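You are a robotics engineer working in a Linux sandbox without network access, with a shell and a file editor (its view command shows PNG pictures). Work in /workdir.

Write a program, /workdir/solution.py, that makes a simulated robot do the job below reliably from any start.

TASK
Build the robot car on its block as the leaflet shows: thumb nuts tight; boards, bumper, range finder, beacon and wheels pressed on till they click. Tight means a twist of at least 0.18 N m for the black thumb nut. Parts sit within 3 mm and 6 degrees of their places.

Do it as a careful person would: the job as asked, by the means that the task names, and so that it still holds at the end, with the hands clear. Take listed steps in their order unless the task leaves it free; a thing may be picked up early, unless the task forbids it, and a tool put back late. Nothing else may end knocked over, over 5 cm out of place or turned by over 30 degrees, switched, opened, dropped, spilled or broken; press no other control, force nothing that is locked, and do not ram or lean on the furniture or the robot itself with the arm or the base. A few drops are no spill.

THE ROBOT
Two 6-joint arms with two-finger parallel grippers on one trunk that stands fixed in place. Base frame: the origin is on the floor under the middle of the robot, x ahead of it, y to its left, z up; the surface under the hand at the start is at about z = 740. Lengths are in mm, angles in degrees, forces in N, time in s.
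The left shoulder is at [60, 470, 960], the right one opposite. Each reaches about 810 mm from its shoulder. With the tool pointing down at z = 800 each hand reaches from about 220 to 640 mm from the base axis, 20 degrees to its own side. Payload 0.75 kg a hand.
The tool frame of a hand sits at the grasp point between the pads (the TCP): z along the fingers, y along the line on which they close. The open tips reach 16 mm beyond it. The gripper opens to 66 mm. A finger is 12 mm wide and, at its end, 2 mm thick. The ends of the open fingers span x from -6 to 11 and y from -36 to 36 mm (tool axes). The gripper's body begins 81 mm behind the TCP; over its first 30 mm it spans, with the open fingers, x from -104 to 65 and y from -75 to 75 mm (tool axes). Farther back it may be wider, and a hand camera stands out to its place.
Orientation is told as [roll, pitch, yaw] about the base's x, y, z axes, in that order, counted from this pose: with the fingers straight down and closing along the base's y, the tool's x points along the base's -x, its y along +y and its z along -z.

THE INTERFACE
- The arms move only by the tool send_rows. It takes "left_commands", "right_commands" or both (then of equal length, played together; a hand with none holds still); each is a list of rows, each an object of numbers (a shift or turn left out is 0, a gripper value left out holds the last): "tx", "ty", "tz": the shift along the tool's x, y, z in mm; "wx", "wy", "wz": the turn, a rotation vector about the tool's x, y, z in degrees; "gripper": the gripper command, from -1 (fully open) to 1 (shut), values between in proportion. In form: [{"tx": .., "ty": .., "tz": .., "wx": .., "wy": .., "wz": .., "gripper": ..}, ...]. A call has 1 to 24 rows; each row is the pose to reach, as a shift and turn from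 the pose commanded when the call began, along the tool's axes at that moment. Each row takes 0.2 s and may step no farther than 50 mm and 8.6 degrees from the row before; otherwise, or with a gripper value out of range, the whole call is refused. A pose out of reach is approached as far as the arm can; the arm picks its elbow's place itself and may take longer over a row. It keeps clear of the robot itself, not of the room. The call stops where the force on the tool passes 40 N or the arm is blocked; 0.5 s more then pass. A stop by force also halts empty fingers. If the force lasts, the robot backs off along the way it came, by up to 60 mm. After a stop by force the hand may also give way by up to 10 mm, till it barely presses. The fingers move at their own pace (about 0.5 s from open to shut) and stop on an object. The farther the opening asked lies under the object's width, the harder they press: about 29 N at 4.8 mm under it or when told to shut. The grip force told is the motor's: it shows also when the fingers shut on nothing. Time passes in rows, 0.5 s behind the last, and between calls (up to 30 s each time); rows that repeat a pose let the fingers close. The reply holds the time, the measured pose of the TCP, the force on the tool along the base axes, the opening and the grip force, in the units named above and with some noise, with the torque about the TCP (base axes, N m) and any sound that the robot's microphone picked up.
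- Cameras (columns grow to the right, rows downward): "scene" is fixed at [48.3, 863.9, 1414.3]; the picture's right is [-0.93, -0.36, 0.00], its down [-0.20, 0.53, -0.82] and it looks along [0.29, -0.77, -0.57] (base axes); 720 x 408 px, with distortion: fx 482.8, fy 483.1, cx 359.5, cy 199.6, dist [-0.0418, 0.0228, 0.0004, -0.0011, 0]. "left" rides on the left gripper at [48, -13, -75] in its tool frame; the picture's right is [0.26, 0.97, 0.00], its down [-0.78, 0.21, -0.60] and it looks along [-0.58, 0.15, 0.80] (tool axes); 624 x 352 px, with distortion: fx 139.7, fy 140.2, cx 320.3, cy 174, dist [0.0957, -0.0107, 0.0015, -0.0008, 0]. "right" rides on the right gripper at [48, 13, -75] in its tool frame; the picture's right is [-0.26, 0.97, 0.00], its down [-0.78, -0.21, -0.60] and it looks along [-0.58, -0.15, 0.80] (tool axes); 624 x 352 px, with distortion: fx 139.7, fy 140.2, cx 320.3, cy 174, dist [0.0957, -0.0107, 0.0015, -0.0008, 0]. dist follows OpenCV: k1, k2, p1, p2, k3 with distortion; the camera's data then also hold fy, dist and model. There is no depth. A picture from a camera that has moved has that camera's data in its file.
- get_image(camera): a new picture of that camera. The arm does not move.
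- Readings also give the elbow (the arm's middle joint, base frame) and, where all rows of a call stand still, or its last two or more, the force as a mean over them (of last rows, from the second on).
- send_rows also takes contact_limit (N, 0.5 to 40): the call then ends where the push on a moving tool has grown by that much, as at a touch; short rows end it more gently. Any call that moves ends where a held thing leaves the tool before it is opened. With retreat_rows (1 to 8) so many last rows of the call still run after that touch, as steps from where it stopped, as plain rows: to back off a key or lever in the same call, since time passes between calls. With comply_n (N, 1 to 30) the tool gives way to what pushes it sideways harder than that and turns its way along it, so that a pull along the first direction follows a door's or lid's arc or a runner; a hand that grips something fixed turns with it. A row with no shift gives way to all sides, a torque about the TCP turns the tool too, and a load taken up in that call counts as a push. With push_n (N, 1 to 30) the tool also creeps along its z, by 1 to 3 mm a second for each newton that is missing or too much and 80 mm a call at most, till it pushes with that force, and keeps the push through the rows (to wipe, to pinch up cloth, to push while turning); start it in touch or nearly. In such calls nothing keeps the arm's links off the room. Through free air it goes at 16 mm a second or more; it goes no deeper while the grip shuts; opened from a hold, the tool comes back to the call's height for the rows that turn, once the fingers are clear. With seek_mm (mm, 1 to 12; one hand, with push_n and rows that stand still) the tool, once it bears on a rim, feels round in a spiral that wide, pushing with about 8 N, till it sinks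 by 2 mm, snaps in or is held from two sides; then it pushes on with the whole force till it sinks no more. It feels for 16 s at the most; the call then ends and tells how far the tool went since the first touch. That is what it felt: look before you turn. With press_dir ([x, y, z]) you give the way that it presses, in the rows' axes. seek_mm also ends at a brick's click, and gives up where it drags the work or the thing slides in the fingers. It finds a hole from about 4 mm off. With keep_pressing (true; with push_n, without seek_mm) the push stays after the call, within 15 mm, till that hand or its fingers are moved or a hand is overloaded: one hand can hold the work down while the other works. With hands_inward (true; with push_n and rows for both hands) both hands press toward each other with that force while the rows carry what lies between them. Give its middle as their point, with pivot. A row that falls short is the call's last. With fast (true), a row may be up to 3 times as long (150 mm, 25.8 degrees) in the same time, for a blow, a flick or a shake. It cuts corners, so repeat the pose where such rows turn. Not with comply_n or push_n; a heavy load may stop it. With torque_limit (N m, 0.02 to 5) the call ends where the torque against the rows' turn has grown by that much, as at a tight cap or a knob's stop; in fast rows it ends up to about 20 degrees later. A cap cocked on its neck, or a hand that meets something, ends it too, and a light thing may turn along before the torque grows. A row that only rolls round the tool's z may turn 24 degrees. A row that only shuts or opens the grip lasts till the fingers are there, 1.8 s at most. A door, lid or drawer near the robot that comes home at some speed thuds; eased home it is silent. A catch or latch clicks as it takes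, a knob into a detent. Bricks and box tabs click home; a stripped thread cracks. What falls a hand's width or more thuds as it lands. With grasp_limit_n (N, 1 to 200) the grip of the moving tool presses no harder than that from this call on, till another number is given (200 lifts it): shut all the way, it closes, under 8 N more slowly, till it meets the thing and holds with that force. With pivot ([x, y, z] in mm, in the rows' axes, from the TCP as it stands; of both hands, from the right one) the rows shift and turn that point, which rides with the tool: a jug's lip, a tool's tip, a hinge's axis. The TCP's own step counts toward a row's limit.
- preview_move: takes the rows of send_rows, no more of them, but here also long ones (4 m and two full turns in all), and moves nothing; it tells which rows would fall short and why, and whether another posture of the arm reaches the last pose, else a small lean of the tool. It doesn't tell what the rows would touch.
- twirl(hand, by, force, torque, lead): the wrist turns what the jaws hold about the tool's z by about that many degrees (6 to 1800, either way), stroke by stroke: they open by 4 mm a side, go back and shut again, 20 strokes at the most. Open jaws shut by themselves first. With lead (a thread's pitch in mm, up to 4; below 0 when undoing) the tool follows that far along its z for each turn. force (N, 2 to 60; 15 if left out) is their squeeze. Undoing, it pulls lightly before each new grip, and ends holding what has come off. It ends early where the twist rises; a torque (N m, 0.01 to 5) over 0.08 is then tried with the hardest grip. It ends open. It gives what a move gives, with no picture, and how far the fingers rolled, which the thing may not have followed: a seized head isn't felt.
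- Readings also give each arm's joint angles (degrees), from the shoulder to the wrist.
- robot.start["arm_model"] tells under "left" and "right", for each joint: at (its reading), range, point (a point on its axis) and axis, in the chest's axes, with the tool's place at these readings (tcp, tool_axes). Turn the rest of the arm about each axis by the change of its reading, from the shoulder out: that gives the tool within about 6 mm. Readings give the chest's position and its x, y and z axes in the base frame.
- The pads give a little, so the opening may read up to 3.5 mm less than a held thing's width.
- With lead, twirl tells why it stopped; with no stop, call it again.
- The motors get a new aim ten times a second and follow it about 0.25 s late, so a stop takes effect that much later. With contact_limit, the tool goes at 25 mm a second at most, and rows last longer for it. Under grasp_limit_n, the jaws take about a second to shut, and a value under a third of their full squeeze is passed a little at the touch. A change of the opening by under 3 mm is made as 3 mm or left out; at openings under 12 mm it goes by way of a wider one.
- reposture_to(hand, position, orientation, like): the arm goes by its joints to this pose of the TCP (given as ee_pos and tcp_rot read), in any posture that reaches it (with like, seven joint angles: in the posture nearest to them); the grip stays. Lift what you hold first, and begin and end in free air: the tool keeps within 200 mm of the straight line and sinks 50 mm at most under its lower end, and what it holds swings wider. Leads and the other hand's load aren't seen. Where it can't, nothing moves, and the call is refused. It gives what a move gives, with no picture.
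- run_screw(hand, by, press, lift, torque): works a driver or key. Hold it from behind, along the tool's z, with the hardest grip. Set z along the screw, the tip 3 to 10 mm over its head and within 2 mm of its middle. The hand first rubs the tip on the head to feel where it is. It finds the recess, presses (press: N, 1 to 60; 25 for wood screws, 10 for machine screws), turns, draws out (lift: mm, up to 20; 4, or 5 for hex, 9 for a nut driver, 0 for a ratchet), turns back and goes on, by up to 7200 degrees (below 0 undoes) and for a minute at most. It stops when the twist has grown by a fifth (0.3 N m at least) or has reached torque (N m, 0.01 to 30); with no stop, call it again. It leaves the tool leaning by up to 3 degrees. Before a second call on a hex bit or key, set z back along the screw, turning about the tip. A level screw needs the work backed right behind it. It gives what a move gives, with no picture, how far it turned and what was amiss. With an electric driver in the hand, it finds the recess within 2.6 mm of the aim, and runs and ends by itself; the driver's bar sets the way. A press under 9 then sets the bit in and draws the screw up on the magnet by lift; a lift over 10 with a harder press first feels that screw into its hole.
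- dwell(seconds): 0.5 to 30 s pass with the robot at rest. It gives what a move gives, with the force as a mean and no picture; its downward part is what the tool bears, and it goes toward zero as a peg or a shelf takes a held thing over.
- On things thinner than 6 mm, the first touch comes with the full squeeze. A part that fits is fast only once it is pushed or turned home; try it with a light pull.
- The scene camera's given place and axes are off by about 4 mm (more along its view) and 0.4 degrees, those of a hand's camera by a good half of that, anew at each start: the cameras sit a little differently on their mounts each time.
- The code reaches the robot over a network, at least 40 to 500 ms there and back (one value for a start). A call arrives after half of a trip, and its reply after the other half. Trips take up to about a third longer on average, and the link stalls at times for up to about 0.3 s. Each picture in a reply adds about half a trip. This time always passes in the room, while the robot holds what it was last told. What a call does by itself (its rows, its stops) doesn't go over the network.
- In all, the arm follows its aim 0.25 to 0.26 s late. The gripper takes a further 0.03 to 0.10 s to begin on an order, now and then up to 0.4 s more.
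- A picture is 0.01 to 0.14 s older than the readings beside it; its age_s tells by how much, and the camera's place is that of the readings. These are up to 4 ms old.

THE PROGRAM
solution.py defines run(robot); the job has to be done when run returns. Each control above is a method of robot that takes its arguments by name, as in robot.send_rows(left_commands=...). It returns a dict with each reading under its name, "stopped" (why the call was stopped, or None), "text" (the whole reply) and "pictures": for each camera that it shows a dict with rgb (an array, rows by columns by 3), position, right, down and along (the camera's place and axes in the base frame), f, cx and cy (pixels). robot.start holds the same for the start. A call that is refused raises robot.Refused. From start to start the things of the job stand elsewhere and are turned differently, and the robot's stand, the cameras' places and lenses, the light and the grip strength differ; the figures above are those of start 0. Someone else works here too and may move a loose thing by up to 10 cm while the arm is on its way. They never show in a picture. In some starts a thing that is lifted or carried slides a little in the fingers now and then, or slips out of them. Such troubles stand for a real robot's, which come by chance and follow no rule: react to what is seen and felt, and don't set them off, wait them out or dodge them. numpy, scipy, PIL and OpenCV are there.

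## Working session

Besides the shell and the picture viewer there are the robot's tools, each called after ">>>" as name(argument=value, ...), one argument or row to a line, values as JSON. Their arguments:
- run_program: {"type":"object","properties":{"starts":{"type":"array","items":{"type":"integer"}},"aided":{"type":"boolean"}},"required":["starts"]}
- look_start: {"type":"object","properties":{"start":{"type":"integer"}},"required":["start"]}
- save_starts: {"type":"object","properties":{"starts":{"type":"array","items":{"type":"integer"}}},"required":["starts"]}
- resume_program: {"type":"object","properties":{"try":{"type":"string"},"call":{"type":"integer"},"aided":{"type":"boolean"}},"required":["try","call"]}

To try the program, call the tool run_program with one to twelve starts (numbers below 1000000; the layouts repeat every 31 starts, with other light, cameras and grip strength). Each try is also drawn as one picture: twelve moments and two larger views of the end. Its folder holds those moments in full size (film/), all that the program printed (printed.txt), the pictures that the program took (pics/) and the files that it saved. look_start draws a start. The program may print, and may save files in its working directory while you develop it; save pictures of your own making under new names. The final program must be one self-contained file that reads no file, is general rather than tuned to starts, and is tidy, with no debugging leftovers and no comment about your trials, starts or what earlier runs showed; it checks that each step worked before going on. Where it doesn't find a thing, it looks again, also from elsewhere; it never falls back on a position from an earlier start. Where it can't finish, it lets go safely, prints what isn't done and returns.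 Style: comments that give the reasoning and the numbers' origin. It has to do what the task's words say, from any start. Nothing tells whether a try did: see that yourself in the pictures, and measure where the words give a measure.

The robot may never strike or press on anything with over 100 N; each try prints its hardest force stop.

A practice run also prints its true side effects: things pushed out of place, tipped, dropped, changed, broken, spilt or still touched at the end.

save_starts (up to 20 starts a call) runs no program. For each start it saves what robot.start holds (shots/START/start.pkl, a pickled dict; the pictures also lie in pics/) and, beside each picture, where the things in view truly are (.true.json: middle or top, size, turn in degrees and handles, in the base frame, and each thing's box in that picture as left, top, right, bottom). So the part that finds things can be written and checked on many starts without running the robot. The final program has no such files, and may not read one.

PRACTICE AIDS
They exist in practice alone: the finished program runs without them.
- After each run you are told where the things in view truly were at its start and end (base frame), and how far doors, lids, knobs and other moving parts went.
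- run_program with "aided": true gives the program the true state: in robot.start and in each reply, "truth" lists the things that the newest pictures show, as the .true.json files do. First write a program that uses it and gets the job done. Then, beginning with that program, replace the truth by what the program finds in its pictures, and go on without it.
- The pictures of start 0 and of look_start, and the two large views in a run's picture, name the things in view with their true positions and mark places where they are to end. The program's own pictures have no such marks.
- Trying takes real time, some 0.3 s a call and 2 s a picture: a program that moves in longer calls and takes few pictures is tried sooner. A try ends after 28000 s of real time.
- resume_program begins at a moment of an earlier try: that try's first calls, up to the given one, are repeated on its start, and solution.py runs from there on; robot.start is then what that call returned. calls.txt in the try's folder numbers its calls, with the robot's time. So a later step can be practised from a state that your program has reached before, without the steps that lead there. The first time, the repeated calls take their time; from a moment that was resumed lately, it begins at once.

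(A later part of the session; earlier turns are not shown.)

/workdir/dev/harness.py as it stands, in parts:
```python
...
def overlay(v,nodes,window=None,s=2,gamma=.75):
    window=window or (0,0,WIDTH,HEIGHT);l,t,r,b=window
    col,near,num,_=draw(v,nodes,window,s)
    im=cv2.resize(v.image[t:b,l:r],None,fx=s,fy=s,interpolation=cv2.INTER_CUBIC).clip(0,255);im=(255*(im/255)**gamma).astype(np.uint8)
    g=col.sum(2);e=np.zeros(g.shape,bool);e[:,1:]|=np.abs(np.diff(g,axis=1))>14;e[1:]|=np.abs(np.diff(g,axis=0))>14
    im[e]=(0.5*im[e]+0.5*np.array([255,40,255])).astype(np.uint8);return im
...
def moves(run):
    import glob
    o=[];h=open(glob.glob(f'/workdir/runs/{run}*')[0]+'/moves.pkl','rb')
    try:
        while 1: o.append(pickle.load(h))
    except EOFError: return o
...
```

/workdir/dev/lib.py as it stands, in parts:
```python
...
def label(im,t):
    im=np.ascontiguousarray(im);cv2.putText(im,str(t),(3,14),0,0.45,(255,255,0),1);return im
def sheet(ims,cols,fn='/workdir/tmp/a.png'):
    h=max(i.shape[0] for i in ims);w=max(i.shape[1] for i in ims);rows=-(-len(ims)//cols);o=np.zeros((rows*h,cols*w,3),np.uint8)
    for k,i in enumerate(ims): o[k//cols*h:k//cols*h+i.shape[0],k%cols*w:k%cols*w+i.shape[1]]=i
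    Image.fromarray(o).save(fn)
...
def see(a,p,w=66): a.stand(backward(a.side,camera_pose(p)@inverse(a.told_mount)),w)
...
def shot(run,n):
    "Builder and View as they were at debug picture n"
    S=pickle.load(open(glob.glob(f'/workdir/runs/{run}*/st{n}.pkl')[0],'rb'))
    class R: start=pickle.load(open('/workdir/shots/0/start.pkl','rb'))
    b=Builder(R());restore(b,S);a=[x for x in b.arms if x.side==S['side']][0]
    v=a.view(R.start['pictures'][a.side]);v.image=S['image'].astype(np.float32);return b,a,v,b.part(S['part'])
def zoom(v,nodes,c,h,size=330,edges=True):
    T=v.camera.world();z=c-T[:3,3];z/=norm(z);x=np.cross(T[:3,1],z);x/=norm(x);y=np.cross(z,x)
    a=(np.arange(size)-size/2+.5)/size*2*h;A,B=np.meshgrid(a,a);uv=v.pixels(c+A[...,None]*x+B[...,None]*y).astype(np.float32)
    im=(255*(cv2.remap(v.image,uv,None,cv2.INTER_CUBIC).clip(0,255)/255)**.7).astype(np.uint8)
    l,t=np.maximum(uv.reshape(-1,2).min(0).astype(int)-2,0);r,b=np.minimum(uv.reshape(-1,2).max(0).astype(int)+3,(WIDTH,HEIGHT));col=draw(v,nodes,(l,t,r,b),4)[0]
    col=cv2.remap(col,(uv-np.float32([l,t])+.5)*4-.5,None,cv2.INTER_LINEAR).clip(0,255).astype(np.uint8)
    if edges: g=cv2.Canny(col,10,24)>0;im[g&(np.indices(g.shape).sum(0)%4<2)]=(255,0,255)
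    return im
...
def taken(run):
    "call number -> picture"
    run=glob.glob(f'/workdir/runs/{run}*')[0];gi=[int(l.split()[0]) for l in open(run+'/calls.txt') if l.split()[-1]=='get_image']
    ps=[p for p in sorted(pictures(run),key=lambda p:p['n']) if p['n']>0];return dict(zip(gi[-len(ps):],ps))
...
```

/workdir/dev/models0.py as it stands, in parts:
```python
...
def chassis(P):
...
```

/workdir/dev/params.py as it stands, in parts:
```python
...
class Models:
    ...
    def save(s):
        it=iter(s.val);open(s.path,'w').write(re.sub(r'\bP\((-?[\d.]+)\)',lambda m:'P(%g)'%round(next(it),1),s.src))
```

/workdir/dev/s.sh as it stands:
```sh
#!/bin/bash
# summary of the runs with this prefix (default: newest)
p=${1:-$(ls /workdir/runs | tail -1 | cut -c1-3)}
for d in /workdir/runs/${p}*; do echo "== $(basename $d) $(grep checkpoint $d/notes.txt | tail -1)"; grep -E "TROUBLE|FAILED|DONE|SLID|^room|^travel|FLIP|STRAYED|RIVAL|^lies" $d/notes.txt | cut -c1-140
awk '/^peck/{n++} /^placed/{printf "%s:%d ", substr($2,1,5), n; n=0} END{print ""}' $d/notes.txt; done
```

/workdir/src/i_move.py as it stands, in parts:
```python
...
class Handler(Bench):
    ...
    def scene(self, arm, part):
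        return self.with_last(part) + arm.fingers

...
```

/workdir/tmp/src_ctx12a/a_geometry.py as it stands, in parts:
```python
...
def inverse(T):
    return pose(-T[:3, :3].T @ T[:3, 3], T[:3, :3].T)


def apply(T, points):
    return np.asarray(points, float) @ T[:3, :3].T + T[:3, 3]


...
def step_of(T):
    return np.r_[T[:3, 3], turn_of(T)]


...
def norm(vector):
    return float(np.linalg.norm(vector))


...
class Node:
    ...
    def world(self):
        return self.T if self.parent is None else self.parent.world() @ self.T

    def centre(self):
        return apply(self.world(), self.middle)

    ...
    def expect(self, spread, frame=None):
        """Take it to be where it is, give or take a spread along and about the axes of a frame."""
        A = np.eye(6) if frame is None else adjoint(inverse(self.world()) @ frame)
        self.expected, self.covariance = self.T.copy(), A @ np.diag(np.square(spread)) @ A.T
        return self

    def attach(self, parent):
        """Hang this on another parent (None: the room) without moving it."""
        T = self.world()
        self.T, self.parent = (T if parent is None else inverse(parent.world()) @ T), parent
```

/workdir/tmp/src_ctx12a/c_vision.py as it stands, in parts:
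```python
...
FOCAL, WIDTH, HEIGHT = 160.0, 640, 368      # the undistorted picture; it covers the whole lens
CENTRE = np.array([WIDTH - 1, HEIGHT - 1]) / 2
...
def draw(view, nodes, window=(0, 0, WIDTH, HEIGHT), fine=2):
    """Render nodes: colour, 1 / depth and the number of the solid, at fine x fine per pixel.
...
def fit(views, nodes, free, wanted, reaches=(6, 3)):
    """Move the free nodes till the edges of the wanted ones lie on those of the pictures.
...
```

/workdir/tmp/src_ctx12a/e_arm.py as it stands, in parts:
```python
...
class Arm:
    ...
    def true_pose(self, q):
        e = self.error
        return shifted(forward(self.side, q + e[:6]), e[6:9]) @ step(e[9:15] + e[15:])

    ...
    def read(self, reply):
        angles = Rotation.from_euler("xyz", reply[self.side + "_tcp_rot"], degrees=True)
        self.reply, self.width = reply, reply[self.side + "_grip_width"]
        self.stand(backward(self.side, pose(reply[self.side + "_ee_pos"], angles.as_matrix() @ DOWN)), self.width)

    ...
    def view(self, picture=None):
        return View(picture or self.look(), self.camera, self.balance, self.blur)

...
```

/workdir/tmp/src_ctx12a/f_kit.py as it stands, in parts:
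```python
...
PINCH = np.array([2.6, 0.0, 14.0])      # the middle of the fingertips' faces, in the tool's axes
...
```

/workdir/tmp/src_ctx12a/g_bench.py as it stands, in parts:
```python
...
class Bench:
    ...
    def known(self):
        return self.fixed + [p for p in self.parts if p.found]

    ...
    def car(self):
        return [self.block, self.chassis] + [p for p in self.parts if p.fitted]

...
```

```bash
cd /workdir && bash dev/s.sh 063; sed -n '/^leg rear nut/,$p' runs/063_start37/notes.txt | cut -c1-150 | head -90
```

```text
== 063_start37 == checkpoint 548 front nut
lies bumper True 1.38 [242.  31. 749.] [ 0. -0.  1.] -0.63
TROUBLE the jaws missed the rear nut
TROUBLE the jaws missed the rear nut
TROUBLE the jaws missed the rear nut
TROUBLE the jaws missed the rear nut
FAILED the rear nut isn't tight 
left:1 right:4 cell:1 motor:1 long:4 short:2 deck:1 front:2 front:0 rear:20 
== 063_start46 == checkpoint 992 right wheel
TROUBLE the left motor isn't where it was
lies left motor True 1.20 [595. 250. 751.] [-0. -0.  1.] -0.24
travel left 0.00 20.00 -0.70 [356. 340. 780.] [462.  53. 823.]
TROUBLE the driver board doesn't show where it should be in the jaws
SLID driver board 0.25 [0.37 0.32] [-0.02  0.06  5.02 -0.16  1.93 -0.1 ] 39.30
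lies driver board True 0.99 [351. 343. 755.] [-0. -0.  1.] 0.14
travel left 0.00 20.00 -0.70 [354. 337. 779.] [460.  53. 822.]
TROUBLE the long spacer fell out of the jaws
lies long spacer True 1.07 [379. -70. 753.] [ 0.96 -0.    0.28] -0.32
TROUBLE the deck fell out of the jaws
lies deck True 1.86 [ 579. -310.  770.] [-0.  0.  1.] 18.04
SLID deck 0.49 [0.55 0.7 ] [ 0.56  0.11  1.91  2.15 -0.07  0.11] 21.60
DONE
left:1 right:10 cell:1 motor:1 long:3 short:1 deck:1 front:1 front:0 rear:2 rear:0 batte:3 
== 063_start53 == checkpoint 197 long spacer
travel left 0.00 20.00 -0.70 [428. 428. 777.] [464.  -5. 821.]
TROUBLE the short spacer fell out of the jaws
lies short spacer True 0.69 [611.  -1. 789.] [0.01 0.   1.  ] 42.80
TROUBLE no hand has the reach and the room for the short spacer
lies short spacer True 0.73 [611.  -1. 790.] [ 0.01 -0.    1.  ] 43.06
TROUBLE no hand has the reach and the room for the short spacer
lies short spacer True 0.69 [611.  -1. 790.] [ 0. -0.  1.] 43.19
TROUBLE no hand has the reach and the room for the short spacer
FAILED the short spacer couldn't be fitted 
left:1 right:2 cell:1 motor:1 long:3 
== 063_start68 == checkpoint 1062 right wheel
lies bumper True 1.40 [240.  31. 750.] [0. 0. 1.] -0.20
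TROUBLE the controller board isn't where it was
lies controller board True 1.30 [ 580. -149.  750.] [-0.  0.  1.] -0.22
TROUBLE the left wheel doesn't show where it should be in the jaws
lies left wheel True 1.06 [627. 145. 774.] [ 0.59 -0.    0.81] 1.11
SLID left wheel 0.36 [0.34 0.68] [ 0.2   0.13  1.85 -8.81  0.27  1.49] 25.60
DONE
left:1 right:13 cell:1 motor:1 long:3 short:2 deck:1 front:4 front:0 rear:1 rear:0 batte:3 
leg rear nut left 6.38 True lean [42, 42] [ 0.  0. 10.] slant 0 
there? rear nut 0.86 else 0.86 0.03 0.01
  #550 see 0.82/56 chass 0.03 tool [-1.0 -0.3 -0.2 -0.0 0.1 0.1] part [-0.9 0.3 -0.0 0.0 0.0 1.0]
  #552 see 0.76/71 block 0.51 tool [0.0 0.1 -0.2 -0.0 -0.0 -0.0] part [-0.2 0.2 -0.0 -0.0 -0.0 0.1]
gripping rear nut [-0.55  0.61 -0.14]
width 24.20 25.40
  #558 see 0.62/68 chass 0.02 tool [-0.1 -0.0 -0.1 0.0 0.0 -0.0] part [0.4 -0.3 0.0 0.0 -0.2 -0.0]
  #560 see 0.41/65 deck 0.12 tool [0.3 -0.5 0.1 0.0 0.0 0.0] part [0.2 -0.0 0.1 0.0 -0.1 -0.0]
  #562 see 0.43/60 deck 0.10 tool [-0.1 0.1 -0.0 -0.0 -0.0 0.0] part [0.1 -0.0 0.0 0.0 -0.1 -0.0]
peck [0 0 0] [-0.26 -0.65  9.95]
peck [0 0 0] [1.22 0.2  9.94]
peck [1.02 0.59 0.  ] [ 2.29 -0.52  9.75]
  #572 see 0.47/51 deck 0.11 tool [-0.1 -0.0 -0.0 0.0 0.0 -0.0] part [0.1 -0.0 0.0 0.0 -0.0 -0.0]
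peck [-1.02 -0.59  0.  ] [ 1.15 -1.11  9.92]
peck [0.   1.18 0.  ] [ 1.56  0.6  10.06]
peck [-0.   -1.18  0.  ] [ 3.79 -1.04 12.96]
  #582 see 0.48/51 deck 0.11 tool [0.1 0.1 -0.1 0.0 -0.0 -0.0] part [0.0 -0.0 0.0 0.0 -0.1 -0.0]
peck [-1.02  0.59  0.  ] [ 0.68 -0.49 10.34]
peck [ 1.02 -0.59  0.  ] [ 2.18 -0.31  9.82]
peck [0 0 1] [ 1.51 -0.77 10.01]
  #592 see 0.44/55 deck 0.11 tool [0.1 0.0 -0.1 0.0 -0.0 -0.0] part [0.0 -0.0 0.0 0.0 -0.0 -0.0]
peck [ 0  0 -1] [ 1.1  -0.95 10.09]
peck [ 2.06  0.6  -1.  ] [ 2.18 -0.1  10.12]
peck [-1.8   1.16  0.  ] [-0.03  0.25 10.02]
  #602 see 0.44/48 deck 0.10 tool [-0.1 0.1 -0.1 -0.0 -0.0 -0.0] part [0.0 -0.0 -0.0 -0.0 -0.0 0.0]
peck [ 0.31 -2.12  1.  ] [ 1.96 -1.73  9.93]
peck [ 1.4   1.62 -1.  ] [ 3.4  -0.2  13.02]
peck [-2.14  0.    0.  ] [-0.86 -1.05  9.89]
  #612 see 0.45/60 deck 0.11 tool [-0.1 0.1 -0.0 -0.0 -0.0 -0.0] part [0.1 0.0 0.0 0.0 -0.0 -0.0]
peck [ 1.4  -1.62  1.  ] [ 3.18 -4.27 14.76]
peck [ 0.31  2.12 -1.  ] [2.06 1.06 9.85]
peck [-1.8  -1.16  0.  ] [ 0.63 -1.97 10.27]
  #622 see 0.39/55 deck 0.11 tool [-0.1 -0.0 0.1 0.0 0.0 0.0] part [-0.0 -0.0 -0.0 0.0 -0.0 -0.0]
peck [ 2.06 -0.6   1.  ] [ 2.54 -1.99  9.71]
peck [-0.89  1.95 -1.  ] [-0.67  4.31  3.21]
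lowered 3.53
  #631 see 0.05/52 deck 0.08 tool [-0.6 0.1 -0.0 -0.0 -0.0 0.0] part [0.1 0.1 0.0 -0.0 0.0 0.1]
placed rear nut 0.05 else 0.62 [-0.65  4.69 -6.66] -0.00
stroke left 48.00 -4 -36 6.00
32 None 6.00 24.50 [-0.03] [ 0.07  0.65 -0.76]
32 None 5.91 24.20 [0.] [-0.19 -0.66 -0.17]
32 None 5.82 24.00 [-0.04] [-1.99 -3.17 -0.75]
32 None 5.73 24.20 [0.03] [-4.02 -6.55  1.08]
32 None 5.64 24.00 [-0.03] [-3.94 -5.2  -1.14]
32 None 5.56 0.00 [-0.04] [ 6.08  9.61 -5.78]
TROUBLE the jaws missed the rear nut
stroke left 48.00 -4 -36 5.56
32 None 5.56 0.00 [-0.03] [-0.3   0.48  0.14]
TROUBLE the jaws missed the rear nut
stroke left 48.00 -4 -36 5.56
32 None 5.56 0.00 [-0.01] [ 0.12 -0.1  -0.15]
TROUBLE the jaws missed the rear nut
stroke left 48.00 -4 -36 5.56
32 None 5.56 0.00 [-0.03] [ 1.08 -0.39  0.38]
TROUBLE the jaws missed the rear nut
FAILED the rear nut isn't tight 
```

```bash
cd /workdir && cat src/h_plan.py
```

```text
# ----------------------------------------------------------------------------------------------
# Planning: which hand takes a part how, and where it is set down if one grip can't do it all.
# ----------------------------------------------------------------------------------------------

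def finger_points(s):
    """Points on a finger: rings round the wedge, close together at its tip, and some on the rest."""
    wedge, *rest = finger_model(s)
    tip, waist = wedge.corners[[0, 1, 3, 2]], wedge.corners[[4, 5, 7, 6]]
    rings = [tip + (waist - tip) * share for share in (0, 0.05, 0.1, 0.17, 0.25, 0.35, 0.47, 0.6, 0.8, 1)]
    return np.vstack([ring + (np.roll(ring, 1, 0) - ring) * share for ring in rings for share in (0, 1 / 3, 2 / 3)]
                     + [surface(rest, 60)[0]] + [solid.corners for solid in rest])


# The rail, the hand camera, the housing opposite it and the wrist, within the span that the task tells.
BODY = [box((-25, 25), (-75, 75), (-111, -81), DARK), box((25, 66), (-30, 30), (-111, -70), DARK),
        box((-104, -25), (-35, 35), (-135, -90), DARK), box((-35, 35), (-35, 35), (-240, -111), DARK)]
FINGER_POINTS = [finger_points(s) for s in SIDES]
BODY_POINTS = np.vstack([surface(BODY, 200)[0]] + [solid.corners for solid in BODY])
STEEPEST = 62.0         # degrees from upright; beyond it the rail meets the table
RELEASE = 5.0           # mm that the jaws open to let go
LIFT, HOVER = 22.0, 14.0    # mm that a part is lifted off the table, and held over its entry
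NUT_PLAY = 6.0          # mm that the jaws open to go back round a nut
LEG_RISK = 3.0          # each grip and set-down is a risk of its own, as much as a very awkward posture
STANDOFF = 45.0         # mm from which the hand looks at a thing and comes in


def hand_points(opening):
    """The hand's outside, and the room each point needs: more, the farther it is from the tips."""
    points = np.vstack([p + Y * s * opening / 2 for s, p in zip(SIDES, FINGER_POINTS)] + [BODY_POINTS])
    return points, np.minimum(0.06 * (16 - points[:, 2]), 7)


OUTLINE, OUTLINE_MARGINS = (points[ConvexHull(hand_points(30)[0]).vertices] for points in hand_points(30))


def clearance(obstacles, points, margins=0.0, enough=15.0):
    """The least room between these points and the obstacles, beyond the margins."""
    margins, least = np.broadcast_to(margins, len(points)), enough
    for node in obstacles:
        p = apply(inverse(node.world()), points)
        near = np.maximum(node.low - p, p - node.high).max(1) - margins < least
        if near.any():
            least = min(least, (distance(node.solids, p[near]) - margins[near]).min())
    return least


def backed(T, by):
    return T @ flat(0, 0, -by)


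def strain(arm, tools, rise):
    """How awkward it is for an arm to take these poses and to rise from them; inf if it can't.
    Near the stretched arm a millimetre takes degrees of the shoulder, which has the most friction."""
    raised = tools.copy()
    raised[..., 2, 3] += rise
    q = arm.joints(np.array([tools, raised]))
    lean = np.degrees(np.arccos(np.clip(-tools[..., 2, 2], -1, 1)))
    room = np.minimum(q - LOWEST, HIGHEST - q).min((0, -1))
    cost = ((lean / 45) ** 2 + (q[0, ..., 5] / 250) ** 2 + 5 / (np.abs(room) + 1)
            + 4 * np.exp((LOWEST[2] - q[..., 2].min(0)) / 12))
    return np.where((lean < STEEPEST) & (room > 1.2), cost, np.inf)


class Leg:
    """One hand carries a part, held by a grip, from one pose to another; the last leg ends in its seat."""

    def __init__(self, part, arm, grip, start, end, last, cost):
        self.part, self.arm, self.grip = part, arm, grip
        self.start, self.end, self.last, self.cost = start, end, last, cost


def efforts(arms, tools, rise):
    """The strain of these poses for one arm, then for the other; inf where the hand meets the table."""
    cost = np.full((len(arms), len(tools)), np.inf)
    possible = np.nonzero(tools[:, 2, 2] < 0)[0]
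    lowest = (tools[possible, 2, :3] @ OUTLINE.T - OUTLINE_MARGINS).min(1) + tools[possible, 2, 3]
    possible = possible[lowest > TABLE_TOP]
    cost[:, possible] = [strain(arm, tools[possible], rise) for arm in arms]
    return cost.ravel()


def sweep(grip, seated):
    """The points that the hand passes on its way in or out, in the part's frame, and the room they need."""
    points, margins = hand_points(min(grip.opening, grip.width + RELEASE) if seated else grip.opening)
    tools = [backed(grip.shut if seated else grip.T, by) for by in (0, 20, STANDOFF)]
    return np.vstack([apply(tool, points) for tool in tools]), np.tile(margins, len(tools))


def grazing(part, grip, seated):
    """The cost of the hand's lack of room at the part itself."""
    room = clearance([part], apply(part.world(), sweep(grip, seated)[0]), 0.0, 4.0)
    return max(1.5 - room, 0) if room > 0.3 else np.inf


def crowding(part, T, grip, seated, obstacles):
    """The cost of the hand's lack of room among other things, at a pose of the part."""
    swept, margins = sweep(grip, seated)
    aside = part.out * (1, 1, 0) * RELEASE * seated              # a wheel clicks before it is quite home
    room = clearance(obstacles, apply(T, swept) + aside, margins, 4.0)
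    return 0.25 * (4 - room) if room > 0.3 else np.inf


def cheapest(arms, part, grips, stops, goals, obstacles):
    """The first leg of the cheapest chain of up to four from where the part is, by way of stops, to
    one of the goals; with no goals, to any stop.

    cost holds a row for each pose of the part and a column for each hand and grip. Room for the
    hand is dear to work out, so it is only added where the cheapest chain passes.
    """
    starts = part.twins(part.world())
    poses = np.array(starts + stops + goals)
    kind = np.repeat([0, 1, 2], [len(starts), len(stops), len(goals)])
    meets, holds = np.array([grip.T for grip in grips]), np.array([grip.shut for grip in grips])
    cost = np.array([efforts(arms, T @ holds, part.entry + HOVER) if k == 2 else efforts(arms, T @ meets, LIFT)
                     for T, k in zip(poses, kind)])
    cost += np.tile([grip.cost for grip in grips], len(arms))
    turned_over = poses[:, 2, :3] @ poses[0, 2, :3] < 0.99
    cost[np.ix_(turned_over, np.tile([grip.rough for grip in grips], len(arms)))] = np.inf
    cost[np.ix_(kind == 2, np.tile([grip.fetch for grip in grips], len(arms)))] = np.inf
    columns = np.nonzero(np.isfinite(cost).sum(0) > 1)[0]
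    cost, checked = cost[:, columns], set()
    while len(columns):
        total, trail, best = np.where(kind == 0, 0.0, np.inf), [], (np.inf, 0, 0)
        for depth in range(4 if stops and goals else 1):
            rows = np.nonzero(total + LEG_RISK < best[0])[0]
            if not len(rows):
                break
            taken = total[rows, None] + cost[rows]
            left = taken.min(0) + cost + LEG_RISK
            trail.append((rows[taken.argmin(0)], left.argmin(1)))
            total = left.min(1)
            finished = np.where(kind == kind[-1], total, np.inf)
            best = min(best, (finished.min(), depth, finished.argmin()))
            total[kind != 1] = np.inf
        if not np.isfinite(best[0]) or kind[-1] == 0:
            break
        chain, end = [], best[2]
        for came_from, held_by in trail[best[1]::-1]:
            chain.append((came_from[held_by[end]], held_by[end], end))
            end = chain[-1][0]
        fresh = {(row, column) for a, column, b in chain for row in (a, b)} - checked
        for row, column in fresh or [chain[-1][:2]]:
            arm, grip = arms[columns[column] // len(grips)], grips[columns[column] % len(grips)]
            if not fresh:
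                return Leg(part, arm, grip, poses[row], poses[chain[-1][2]], kind[chain[-1][2]] == 2, best[0])
            seated = kind[row] == 2
            if (grip, seated) not in checked:
                cost[np.ix_((kind == 2) == seated, columns % len(grips) == columns[column] % len(grips))] += (
                    grazing(part, grip, seated))
            cost[row, column] += crowding(part, poses[row], grip, seated, obstacles)
            checked.add((grip, seated))
            if arm.over_platform(arm.joints(poses[row] @ grip.T), np.vstack([OUTLINE, OUTLINE - Z * STANDOFF])) < 3:
                cost[row, column] = np.inf
        checked |= fresh
    return None


def askew(part):
    """The level grips, turned about the vertical: with them the tool can lean toward a far part that
    lies across its way."""
    up, grips = part.world()[2, :3], []
    for grip, yaw in itertools.product(part.grips, (15, -15, 30, -30, 45, -45)):
        width = (grip.width + 10 * np.sin(np.radians(abs(yaw)))) / np.cos(np.radians(yaw))      # a tip is 10 wide
        if abs(grip.T[:3, 1] @ up) < 0.05 and grip.T[:3, 2] @ up < -0.4 and width < FULLY_OPEN - 3:
            pinch = pose(apply(grip.T, PINCH))
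            grips.append(Grip(pinch @ pose(R=turn(up * yaw)) @ inverse(pinch) @ grip.T, width, 12,
                              grip.cost + 3 + abs(yaw) / 10, rough=True))
    return grips


def free_poses(part, rests, obstacles):
    """Poses on the table with room round the part and its grip near both arms: for each of these
    rests and each yaw the best three."""
    free = np.uint8(relief(obstacles) == 0)
    free[:TABLE_AREA[0][0] - MAP_CORNER[0]] = 0
    room = cv2.distanceTransform(free, cv2.DIST_L2, 3)
    places, poses = lattice((230, 470), (-210, 210), 10), []
    for R in rests:
        for yaw in range(0, 360, 15):
            T = part.resting(turn(Z * yaw) @ R)
            T = shifted(T, -apply(T @ part.grips[0].T, PINCH) * (1, 1, 0))
            least = room[on_map(places[:, None] + apply(T, np.vstack([part.skin[0], part.corners[::3]])))].min(1)
            far = np.linalg.norm(places - (310, 0, 0), axis=1)      # there both hands can stand upright
            worth = np.where(least > 8, np.minimum(least, 40) - 0.15 * far, -np.inf)
            for _ in range(3):
                if np.isfinite(worth.max()):
                    poses.append(shifted(T, places[worth.argmax()]))
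                    worth[np.linalg.norm(places - places[worth.argmax()], axis=1) < 50] = -np.inf
    return poses


def plan(arms, part, goals, obstacles):
    """The next leg of a part's way to one of the goals, or None."""
    leg = cheapest(arms, part, part.grips, [], goals, obstacles) if goals else None
    if leg is not None and leg.cost < 3 * LEG_RISK + 0.5:        # two legs cost that much at best
        return leg
    # It is set down as it lies now, or upright; only if that doesn't do, on any face.
    now = part.nearest_rest()[0]
    for choice in ([now] + [np.eye(3)] * int(now[2, 2] < 0.7 and part.axis[2]), [now] + part.rests):
        if leg := cheapest(arms, part, part.grips + askew(part), free_poses(part, choice, obstacles), goals, obstacles):
            break
    return leg


def stroke(arms, nut, seat, obstacles):
    """The hand, the grip and the yaws with which a nut on its stud can be turned farthest at a time.

    A hand that has to lean to reach the nut swings round it on a cone.
    """
    yaws, best = np.arange(0, -720, -4), (0, None)
    turns = np.array([seat @ flat(0, 0, 0, yaw) for yaw in yaws])
    points, margins = hand_points(nut.grips[0].width + NUT_PLAY)
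    from_above = [grip for grip in nut.grips if grip.T[2, 2] < -0.5 and grip.T[1, 1] > 0 and not grip.fetch]
    for grip in sorted(from_above, key=lambda g: g.T[2, 2]):
        tools = turns @ grip.T
        for arm in arms:
            good = strain(arm, tools, nut.thread + 6) < 3.2
            if min(good.sum() * 2, 300) <= best[0]:
                continue
            room = [ok and clearance(obstacles, apply(T, points), margins, 1.0) >= 1
                    for ok, T in zip(good[:90], tools)]
            good &= np.tile(room, 2)
            joined = good[1:] & good[:-1] & (np.abs(np.diff(arm.joints(tools), axis=0)).max(1) < 15)
            ends = np.nonzero(np.diff(np.r_[0, joined, 0]))[0].reshape(-1, 2)
            for first, last in ends:
                spare = max(last - first - 75, 0) // 2
                run = yaws[first + spare:last + 1 - spare]
                best = max(best, (min(run[0] - run[-1], 300), (arm, grip, run)), key=lambda b: b[0])
    return best[1]
```

```bash
cd /workdir && sed -n '/^leg deck/,/^leg rear nut/p' runs/063_start37/notes.txt | cut -c1-130 | awk '/^(32|36|[0-9.]+) None/{k++; if(k%4)next} {print}' | head -100
```

```text
leg deck right 12.85 False lean [0, 0] [-102.55  -13.2     7.7 ] slant 0 
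there? deck 0.74 else 0.14 6.56 0.22
  #314 see 0.73/479 block 0.30 tool [0.1 0.1 0.0 0.0 0.1 -0.0] part [-0.1 -0.2 -0.1 -0.0 -0.0 -0.0]
  #316 see 0.69/586 block 0.34 tool [0.1 0.1 0.1 0.0 -0.0 -0.0] part [-0.1 -0.1 0.1 -0.0 -0.0 0.0]
gripping deck [-0.8  -0.74 -0.35]
width 21.60 22.10
short by [0.73 1.64 2.64]
  #322 see 0.60/703 block 0.31 tool [0.0 0.1 0.0 0.0 0.0 -0.0] part [-0.1 -0.5 -0.4 0.1 0.1 -0.2]
  #324 see 0.74/705 bumpe 0.72 tool [-0.0 0.1 0.2 -0.0 0.0 -0.0] part [0.0 0.1 -0.1 -0.3 0.0 -0.0]
  #329 see 0.82/491 block 0.52 tool [0.0 0.1 -0.6 0.1 0.1 -0.0] part [-0.1 -0.1 -0.5 0.0 0.0 0.1]
leg deck left 6.87 True lean [0, 0] [-102.55   13.2     7.1 ] slant 0 
there? deck 0.74 else 0.74 0.04 0.03
  #333 see 0.76/480 block 0.00 tool [0.0 -0.0 -0.2 -0.0 -0.0 0.0] part [0.2 -0.1 -0.1 0.0 -0.0 0.0]
  #335 see 0.72/565 block 0.00 tool [0.0 -0.0 0.0 0.0 0.0 -0.0] part [0.2 -0.2 0.0 0.0 -0.0 0.0]
gripping deck [ 0.09 -1.16 -0.12]
width 21.60 22.10
short by [ 1.04 -0.6   4.62]
  #342 see 0.64/636 block 0.00 tool [0.0 0.0 0.0 0.0 0.0 0.0] part [0.1 0.7 0.6 -0.3 -0.2 -0.2]
  #344 see 0.68/609 chass 0.43 tool [-0.1 -0.5 -0.1 0.0 -0.0 0.0] part [-0.1 0.1 -0.1 0.2 0.1 0.0]
  #346 see 0.67/606 chass 0.39 tool [0.0 -0.3 -0.1 -0.0 -0.0 -0.0] part [-0.1 -0.0 0.0 0.1 0.0 -0.0]
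peck [0 0 0] [-0.53 -0.23  8.61]
  #348 see 0.66/607 chass 0.41 tool [0.1 -0.1 -0.1 -0.0 -0.0 -0.0] part [-0.0 0.0 0.1 -0.0 0.1 -0.0]
hole -75 [-75.36  -0.75   8.72]
  #351 see 0.66/616 chass 0.44 tool [0.1 -0.2 -0.1 -0.0 -0.0 -0.0] part [0.1 0.0 -0.1 -0.1 0.0 0.0]
hole 75 [74.66 -0.57 10.26]
  #356 see 0.73/429 chass 0.48 tool [0.1 -0.2 -0.1 -0.0 -0.0 0.0] part [0.1 -0.5 -0.1 -0.0 0.1 0.2]
placed deck 0.72 else 0.72 [ 0.09 -0.48 -0.29] 0.16
== checkpoint 356 deck
leg front nut left 4.50 True lean [24, 24] [ 0.  0. 10.] slant 0 
there? front nut 0.89 else 0.89 0.02 0.01
  #358 see 0.87/59 block 0.56 tool [0.5 0.5 0.2 -0.1 -0.2 0.0] part [0.5 -0.5 -0.0 -0.0 -0.0 -0.4]
  #360 see 0.87/68 block 0.53 tool [0.2 0.3 0.2 0.0 -0.1 -0.0] part [0.1 -0.2 -0.1 0.0 -0.0 0.0]
gripping front nut [0.66 0.45 0.23]
width 25.00 25.40
  #365 see 0.84/71 block 0.51 tool [0.2 0.2 0.0 -0.1 -0.1 0.0] part [0.1 -0.2 -0.2 0.1 -1.4 0.0]
  #367 see 0.77/67 deck 0.59 tool [0.3 -0.3 -1.2 0.1 0.1 -0.0] part [0.0 -0.0 -0.0 0.0 -0.1 0.0]
  #369 see 0.79/70 deck 0.54 tool [-0.1 0.1 -0.2 0.0 0.0 -0.0] part [-0.0 0.0 -0.0 0.0 -0.0 -0.0]
peck [0 0 0] [ 1.83 -1.12 11.91]
peck [0 0 0] [ 0.52 -0.24  6.74]
lowered 6.74
  #378 see 0.84/60 deck 0.66 tool [0.1 0.1 -0.3 -0.0 0.0 -0.0] part [0.2 0.3 -0.1 -0.0 -0.0 0.1]
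placed front nut 0.88 else 0.89 [ 0.48 -0.41 -0.92] 0.00
stroke left 30.00 -324 -484 5.93
160 None 4.60 24.70 [0.2] [ 0.39 -1.07  0.62]
160 None 2.82 24.20 [0.21] [-0.17 -0.97  1.58]
160 stopped in row 2 (left hand): the torque grew by the amount asked; the 1.93 24.70 [nan] [ 0.51  0.12 -0.31]
36 None 1.93 24.70 [0.17 0.21 0.19] [ 0.38  2.17 -0.24]
36 None 1.53 24.20 [0.15 0.16 0.23] [-1.09  0.65  0.16]
36 None 1.13 24.20 [0.19 0.2  0.18] [-1.45  0.99 -0.24]
36 None 0.73 24.20 [ 0.16  0.21 -0.08] [-2.3   1.16 -1.24]
36 None 0.33 24.70 [0.2  0.2  0.22] [-1.35  0.38  0.16]
36 None 0.00 24.20 [0.22 0.22 0.3 ] [-1.12 -0.09 -0.38]
36 None 0.00 23.80 [0.42 0.32 0.43] [-3.56 -2.15  0.21]
twists [ 0.    0.    0.    0.    0.04  0.02  0.    0.02  0.02  0.03  0.02 -0.01 -0.01  0.02  0.01  0.    0.02  0.04  0.04  0.01  0
  #548 see 0.07/69 deck 0.06 tool [0.2 -0.0 -0.0 0.0 0.0 -0.0] part [0.2 -0.1 0.0 0.0 0.0 0.0]
placed front nut 0.08 else 0.66 [-0.42 -6.39  0.74] -0.00
== checkpoint 548 front nut
leg rear nut left 6.38 True lean [42, 42] [ 0.  0. 10.] slant 0 
```

```bash
cd /workdir && cat > tmp/t27.py <<'E'
exec(open('/workdir/dev/lib.py').read())
ns=sorted(int(f.split('st')[-1][:-4]) for f in glob.glob('runs/063_start37/st*.pkl'));print([n for n in ns if n>380])
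ims=[]
for n in [x for x in ns if x in (548,560)]+[631]:
    b,a,v,p=shot('063_start37',n);ims.append(label(zoom(v,b.scene(a,p),p.centre() if n>550 else b.deck.centre(),70 if n>550 else 130,370),n))
sheet(ims,3)
E
python tmp/t27.py
```

```text
[548, 550, 552, 558, 560, 562, 572, 582, 592, 602, 612, 622, 631]
```

View /workdir/tmp/a.png

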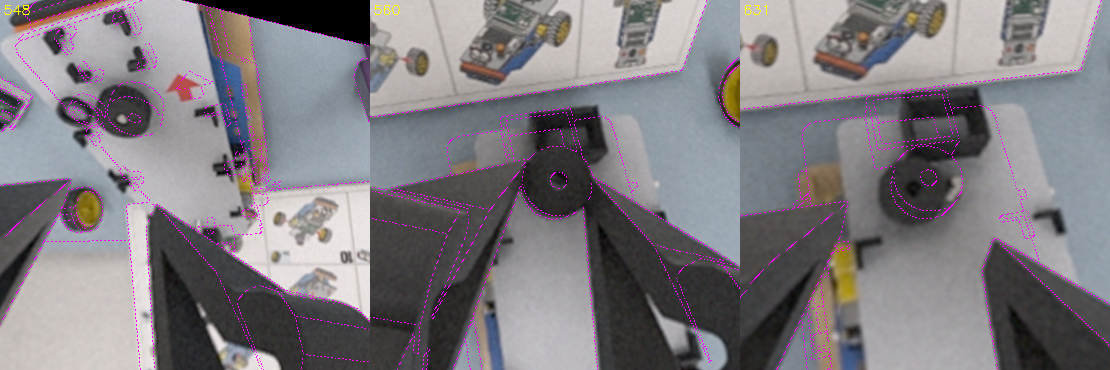

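```bash
cd /workdir && sed -n '/^stroke left 30/,/^twists/p' runs/063_start37/notes.txt | cut -c1-230 | tail -32; cat > tmp/t28.py <<'E'
exec(open('/workdir/dev/lib.py').read())
ps=taken('063_start37');print([n for n in ps if 378<n<550])
b,a,v,p=shot('063_start37',378)
for m in moves('063_start37'):
    if 520<m['n']<548:
        T=a.true_pose(m['q']);print(m['n'],len(m['aims']),(apply(T,PINCH)-p.centre()).round(1),m['F'],m['M'],m['stopped'] and m['stopped'][:40])
E
python tmp/t28.py
```

```text
160 None 2.38 24.70 [0.05] [-0.1  -0.31 -0.1 ]
160 stopped in row 2 (left hand): the torque grew by the amount asked; the 1.93 24.70 [nan] [ 0.51  0.12 -0.31]
36 None 1.93 31.70 [0.14 0.21 0.16] [-0.58  0.36  0.75]
36 None 1.93 31.70 [0.13 0.19 0.2 ] [-0.64  0.28 -0.15]
36 None 1.93 24.70 [0.17 0.21 0.19] [ 0.38  2.17 -0.24]
36 None 1.83 25.00 [0.15 0.18 0.25] [-1.11 -0.34 -0.24]
36 None 1.73 24.70 [0.16 0.17 0.23] [-1.06  1.12 -0.14]
36 None 1.63 24.20 [ 0.14  0.21 -0.12] [-1.62 -0.1   0.16]
36 None 1.53 24.20 [0.15 0.16 0.23] [-1.09  0.65  0.16]
36 None 1.43 24.70 [0.17 0.23 0.21] [-1.17  0.97 -0.74]
36 None 1.33 25.00 [0.17 0.19 0.24] [-0.84  0.88 -0.04]
36 None 1.23 24.70 [0.2  0.2  0.23] [-1.01  0.79  0.16]
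36 None 1.13 24.20 [0.19 0.2  0.18] [-1.45  0.99 -0.24]
36 None 1.03 24.20 [0.2 0.2 0.2] [-1.46  0.19 -0.14]
36 None 0.93 24.70 [0.23 0.17 0.22] [-0.98  0.64  0.16]
36 None 0.83 24.70 [0.18 0.22 0.2 ] [-2.06  1.13  0.55]
36 None 0.73 24.20 [ 0.16  0.21 -0.08] [-2.3   1.16 -1.24]
36 None 0.63 24.00 [0.19 0.18 0.23] [-2.63 -0.69  0.36]
36 None 0.53 24.20 [0.16 0.18 0.25] [-2.24 -0.02  0.16]
36 None 0.43 24.70 [0.16 0.25 0.2 ] [-1.35  0.78 -0.54]
36 None 0.33 24.70 [0.2  0.2  0.22] [-1.35  0.38  0.16]
36 None 0.23 24.50 [0.25 0.17 0.25] [-1.98  0.71  0.26]
36 None 0.13 24.20 [0.16 0.24 0.24] [-2.27 -0.74 -0.14]
36 None 0.03 24.20 [0.17 0.23 0.22] [-1.83 -0.46  0.16]
36 None 0.00 24.20 [0.22 0.22 0.3 ] [-1.12 -0.09 -0.38]
36 None 0.00 24.50 [0.28 0.41 0.56] [-0.79 -0.63  0.31]
36 None 0.00 23.80 [0.5  0.28 0.44] [-3.64 -2.86 -0.39]
36 None 0.00 23.50 [0.43 0.3  0.43] [-3.62 -2.32  0.11]
36 None 0.00 23.80 [0.42 0.32 0.43] [-3.56 -2.15  0.21]
36 None 0.00 23.50 [0.43 0.4  0.41] [-3.35 -1.95  0.61]
36 None 0.00 23.50 [0.42 0.53 0.43] [-3.66 -2.18 -0.59]
twists [ 0.    0.    0.    0.    0.04  0.02  0.    0.02  0.02  0.03  0.02 -0.01 -0.01  0.02  0.01  0.    0.02  0.04  0.04  0.01  0.04  0.03  0.02  0.09  0.35  0.29  0.22  0.22  0.22  0.32]
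[380, 392, 401, 410, 419, 548]
521 7 [-0.1  0.4 -4.5] [-15.4, 9.9, 2.0] [-0.03, -0.23, 0.28] None
522 7 [ 0.7  1.  -4.2] [-17.5, 11.0, 0.4] [-0.18, -0.21, 0.41] None
523 7 [ 1.8  1.5 -4.2] [-20.5, 13.4, 0.4] [-0.31, -0.37, 0.56] None
524 11 [ 0.4  0.9 -3.5] [16.1, -11.4, -3.8] [0.03, 0.31, -0.09] None
525 7 [-0.2  1.7 -3.4] [-17.6, 12.3, 2.5] [-0.07, -0.12, 0.5] None
526 7 [ 2.1  3.6 -3.5] [-18.2, 13.0, 2.3] [-0.06, -0.33, 0.28] None
527 7 [ 4.6  3.7 -3.5] [-19.0, 12.0, 0.1] [-0.22, -0.17, 0.44] None
528 11 [ 1.1  2.5 -3.9] [15.6, -9.5, -3.8] [0.02, 0.26, -0.15] None
529 7 [-0.2  0.1 -3.7] [-15.9, 9.7, 1.7] [0.04, -0.28, 0.43] None
530 7 [ 2.2  1.7 -3.8] [-17.8, 12.4, 0.2] [-0.21, -0.19, 0.3] None
531 7 [ 4.6  3.2 -4. ] [-19.1, 13.8, 1.6] [-0.07, -0.32, 0.43] None
532 11 [-0.4  0.5 -3.6] [16.5, -10.9, -4.9] [0.05, 0.26, -0.14] None
533 7 [-0.3 -0.4 -4.1] [-15.1, 9.6, 1.8] [0.02, -0.17, 0.42] None
534 7 [ 1.9  1.6 -4. ] [-17.1, 11.0, 1.6] [-0.16, -0.12, 0.32] None
535 7 [ 4.6  3.  -4.1] [-18.4, 12.1, 1.1] [-0.25, -0.25, 0.43] None
536 11 [ 1.3  0.5 -4.1] [16.6, -12.3, -4.1] [0.05, 0.29, -0.16] None
537 7 [ 0.1 -0.2 -4.1] [-15.6, 10.5, 1.3] [-0.18, -0.22, 0.43] None
538 7 [ 1.6  1.2 -4.2] [-18.7, 11.2, 1.0] [-0.17, -0.25, 0.4] None
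539 7 [ 4.3  2.8 -4.5] [-20.5, 12.3, 0.5] [-0.2, -0.15, 0.41] None
540 10 [ 0.7  0.4 -3.3] [12.3, -8.2, -4.6] [-0.12, -0.13, 0.11] None
541 7 [ 0.   0.1 -3.2] [-15.1, 9.9, 2.5] [-0.05, -0.25, 0.42] None
542 7 [ 1.5  1.6 -3.3] [-17.1, 10.4, 1.6] [-0.09, -0.33, 0.53] None
543 7 [ 4.7  3.  -3.3] [-18.5, 11.8, 1.1] [-0.15, -0.33, 0.43] None
544 2 [ 4.8  3.  -3.3] [12.9, -7.9, 0.3] [-0.03, 0.07, 0.08] None
545 1 [ 5.   4.1 -4.1] [4.6, -1.9, -0.3] [-0.1, -0.03, 0.04] None
546 7 [16.9 24.1 33.7] [-20.2, 12.2, -0.5] [-0.12, -0.21, 0.13] None
547 16 [-4.6  4.4 50.2] [12.9, -10.5, -3.3] [0.17, 0.16, -0.02] None
```

```bash
cd /workdir && cat > tmp/t29.py <<'E'
exec(open('/workdir/dev/lib.py').read())
ps=taken('063_start37')
b,a,v,p=shot('063_start37',378)
b.block.attach(None);was=b.chassis.T.copy();p.fitted=True
ims=[]
for n in (380,392,401,410,419,548):
    see(a,ps[n]);v=a.view(ps[n]);b.chassis.T=was
    ims.append(label(cv2.resize(overlay(v,b.known()+a.fingers,(130,20,520,330),2),None,fx=.48,fy=.48,interpolation=cv2.INTER_AREA),n))
    b.chassis.expect((6,6,3,3,3,5));r=fit([v],b.known()+a.fingers,[b.chassis],b.car(),(12,8,5,3))
    print(n,step_of(inverse(was)@b.chassis.T),r[b.deck],r[b.block])
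sheet(ims,3)
E
python tmp/t29.py; ls runs/063_start37/film
```

```text
380 [ 0.47 -0.48 -0.87 -0.15  0.15 -0.04] (np.float64(0.6488345920029562), 604) (np.float64(0.4210379589739566), 64)
392 [ 0.09 -0.44 -0.89 -0.27  0.01 -0.31] (np.float64(0.5307807134540026), 749) (np.float64(0.31740139814321516), 56)
401 [ 0.25 -0.32 -0.71 -0.28  0.07 -0.26] (np.float64(0.5196269716360502), 749) (np.float64(0.19989462207448333), 58)
410 [ 0.64 -0.43 -0.68 -0.31  0.11 -0.06] (np.float64(0.5185637600546606), 757) (np.float64(0.31978511641875396), 57)
419 [-0.21 -0.52 -0.87 -0.33  0.08 -0.03] (np.float64(0.48642647138371337), 778) (np.float64(0.2289946836230579), 64)
548 [  0.35 -11.2    1.65  -3.53  -0.97  -2.01] (np.float64(0.6242395033789389), 483) (np.float64(0.26438403823798096), 58)
00_0s.png
01_42s.png
02_82s.png
03_153s.png
04_216s.png
05_319s.png
06_455s.png
07_627s.png
08_862s.png
09_1012s.png
10_1185s.png
11_1381s.png
```

View /workdir/tmp/a.png

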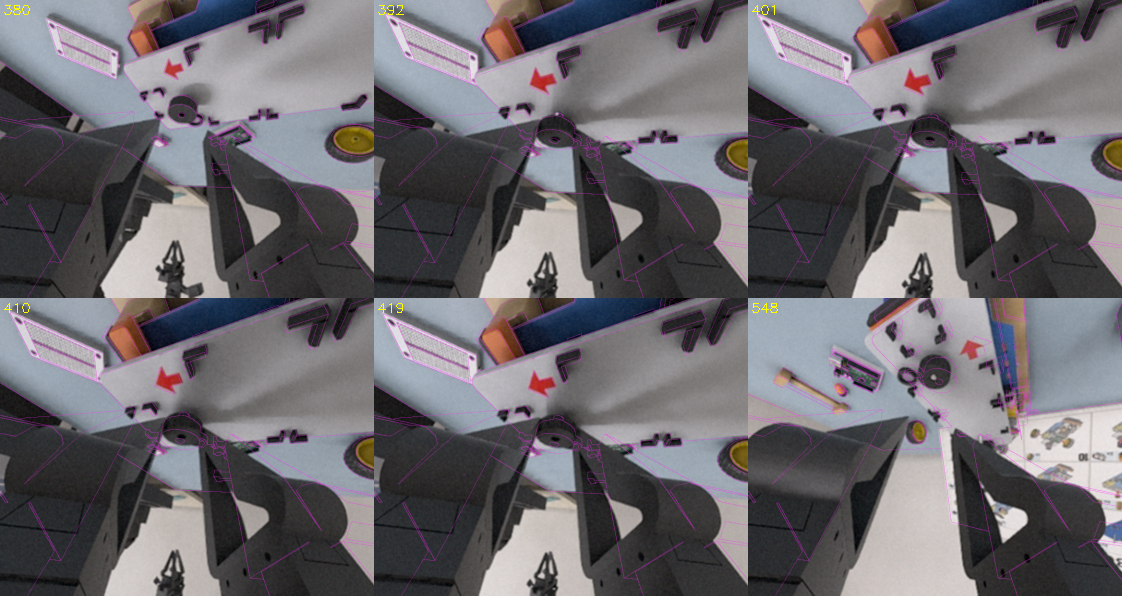

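```bash
cd /workdir && cat > tmp/t30.py <<'E'
exec(open('/workdir/dev/lib.py').read())
ps=taken('063_start37');print(sorted(ps)[-14:])
b,a,v,p=shot('063_start37',631)
ims=[]
im=np.array(Image.open('runs/063_start37/film/11_1381s.png').convert('RGB'));print(im.shape)
im0=np.array(Image.open('runs/063_start37/film/00_0s.png').convert('RGB'))
f=np.array(Image.open('runs/063_start37/film.png').convert('RGB'));print(f.shape)
h,w=f.shape[:2]
Image.fromarray(f[int(h*.55):]).resize((1200,int(1200*(h*.45)/w))).save('tmp/a.png')
E
python tmp/t30.py
```

```text
[558, 560, 562, 572, 582, 592, 602, 612, 622, 631, 634, 652, 661, 669]
(400, 640, 3)
(1000, 1280, 3)
```

View /workdir/tmp/a.png

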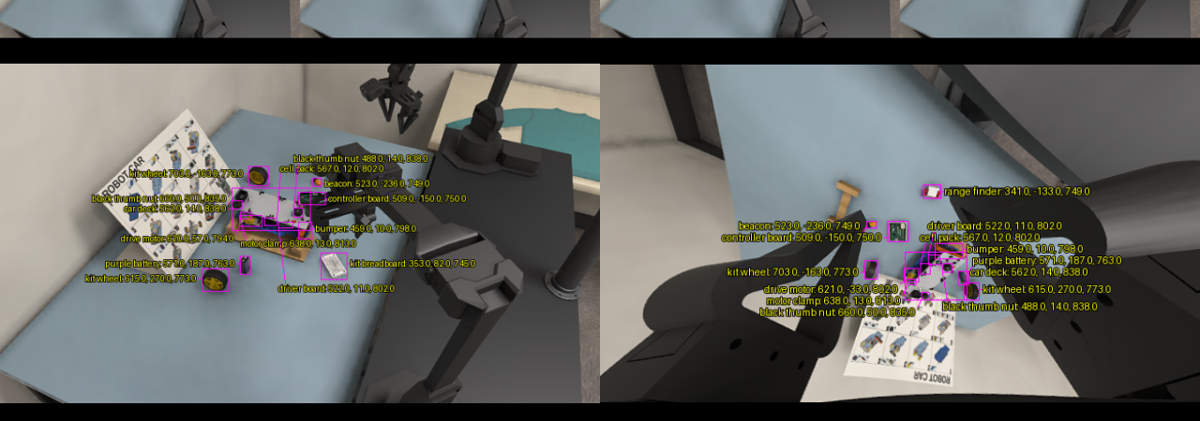

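```bash
cd /workdir && cat > tmp/t31.py <<'E'
exec(open('/workdir/dev/lib.py').read())
ims=[]
for run,n in (('063_start37',631),):
    pass
ps=taken('063_start37');b,a,v,p=shot('063_start37',631);b.block.attach(None)
for n in (652,661):
    see(a,ps[n]);v=a.view(ps[n]);ims.append(label(zoom(v,[],apply(b.block.T,(100,30,-5)),60,380,False),n))
S=sorted(int(f.split('st')[-1][:-4]) for f in glob.glob('runs/063_start46/st*.pkl'))[:14]
for n in S[3:14:3]:
    b,a,v,p=shot('063_start46',n);e=max((-100,100),key=lambda x:-norm(apply(b.chassis.T,(x,0,0))-v.camera.world()[:3,3]))
    ims.append(label(zoom(v,[],apply(b.chassis.T,(e,30*np.sign(v.camera.world()[1,3]-50),-5)),45,380,False),n))
sheet(ims,3)
E
python tmp/t31.py
```

```text
Traceback (most recent call last):
  File "/workdir/tmp/t31.py", line 11, in <module>
    ims.append(label(zoom(v,[],apply(b.chassis.T,(e,30*np.sign(v.camera.world()[1,3]-50),-5)),45,380,False),n))
                     ~~~~^^^^^^^^^^^^^^^^^^^^^^^^^^^^^^^^^^^^^^^^^^^^^^^^^^^^^^^^^^^^^^^^^^^^^^^^^^^^^^^^^^
  File "<string>", line 56, in zoom
cv2.error: OpenCV(4.12.0) /io/opencv/modules/imgproc/src/imgwarp.cpp:694: error: (-215:Assertion failed) !ssize.empty() in function 'remapBilinear'
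```

View /workdir/tmp/a.png

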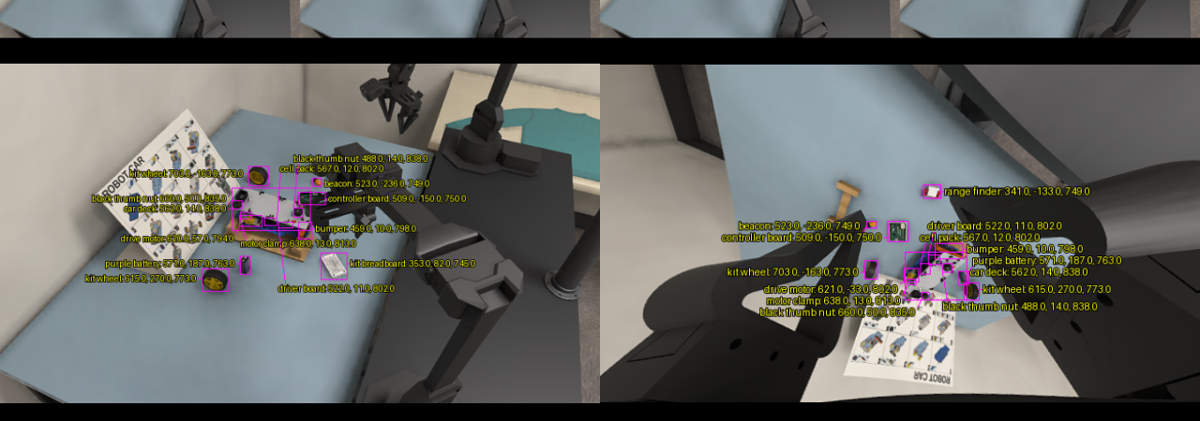

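```bash
cd /workdir && cat > tmp/t31.py <<'E'
exec(open('/workdir/dev/lib.py').read())
c=[]
for run in ('063_start46','063_start68','062_start20','062_start21'):
    S=sorted(int(f.split('st')[-1][:-4]) for f in glob.glob(f'runs/{run}/st*.pkl'))[:45:2]
    for n in S:
        b,a,v,p=shot(run,n);C=v.camera.world()
        for x,y in itertools.product((-108,108),(-42,42)):
            q=apply(b.chassis.T,(x,y,-2));l=apply(inverse(C),q)
            if l[2]>30 and abs(l[0]/l[2])<1.3 and abs(l[1]/l[2])<.9:
                u,w=(l[:2]/l[2]*FOCAL+CENTRE).astype(int);col,near,num,own=draw(v,b.known()+a.fingers,(u-3,w-3,u+3,w+3),1)
                if all(own[k][0].name in('block','chassis') for k in num.ravel() if k>=0): c.append((norm(l),run,n,q))
c.sort(key=lambda x:x[0]);ims=[];seen=set()
for d,run,n,q in c:
    if (run,tuple(q.round())) in seen: continue
    seen.add((run,tuple(q.round())));b,a,v,p=shot(run,n);ims.append(label(zoom(v,[b.block],q,32,300,False),f'{n} {d:.0f}'))
    if len(ims)==8: break
sheet(ims,4)
E
python tmp/t31.py
```

```text
(no output)
```

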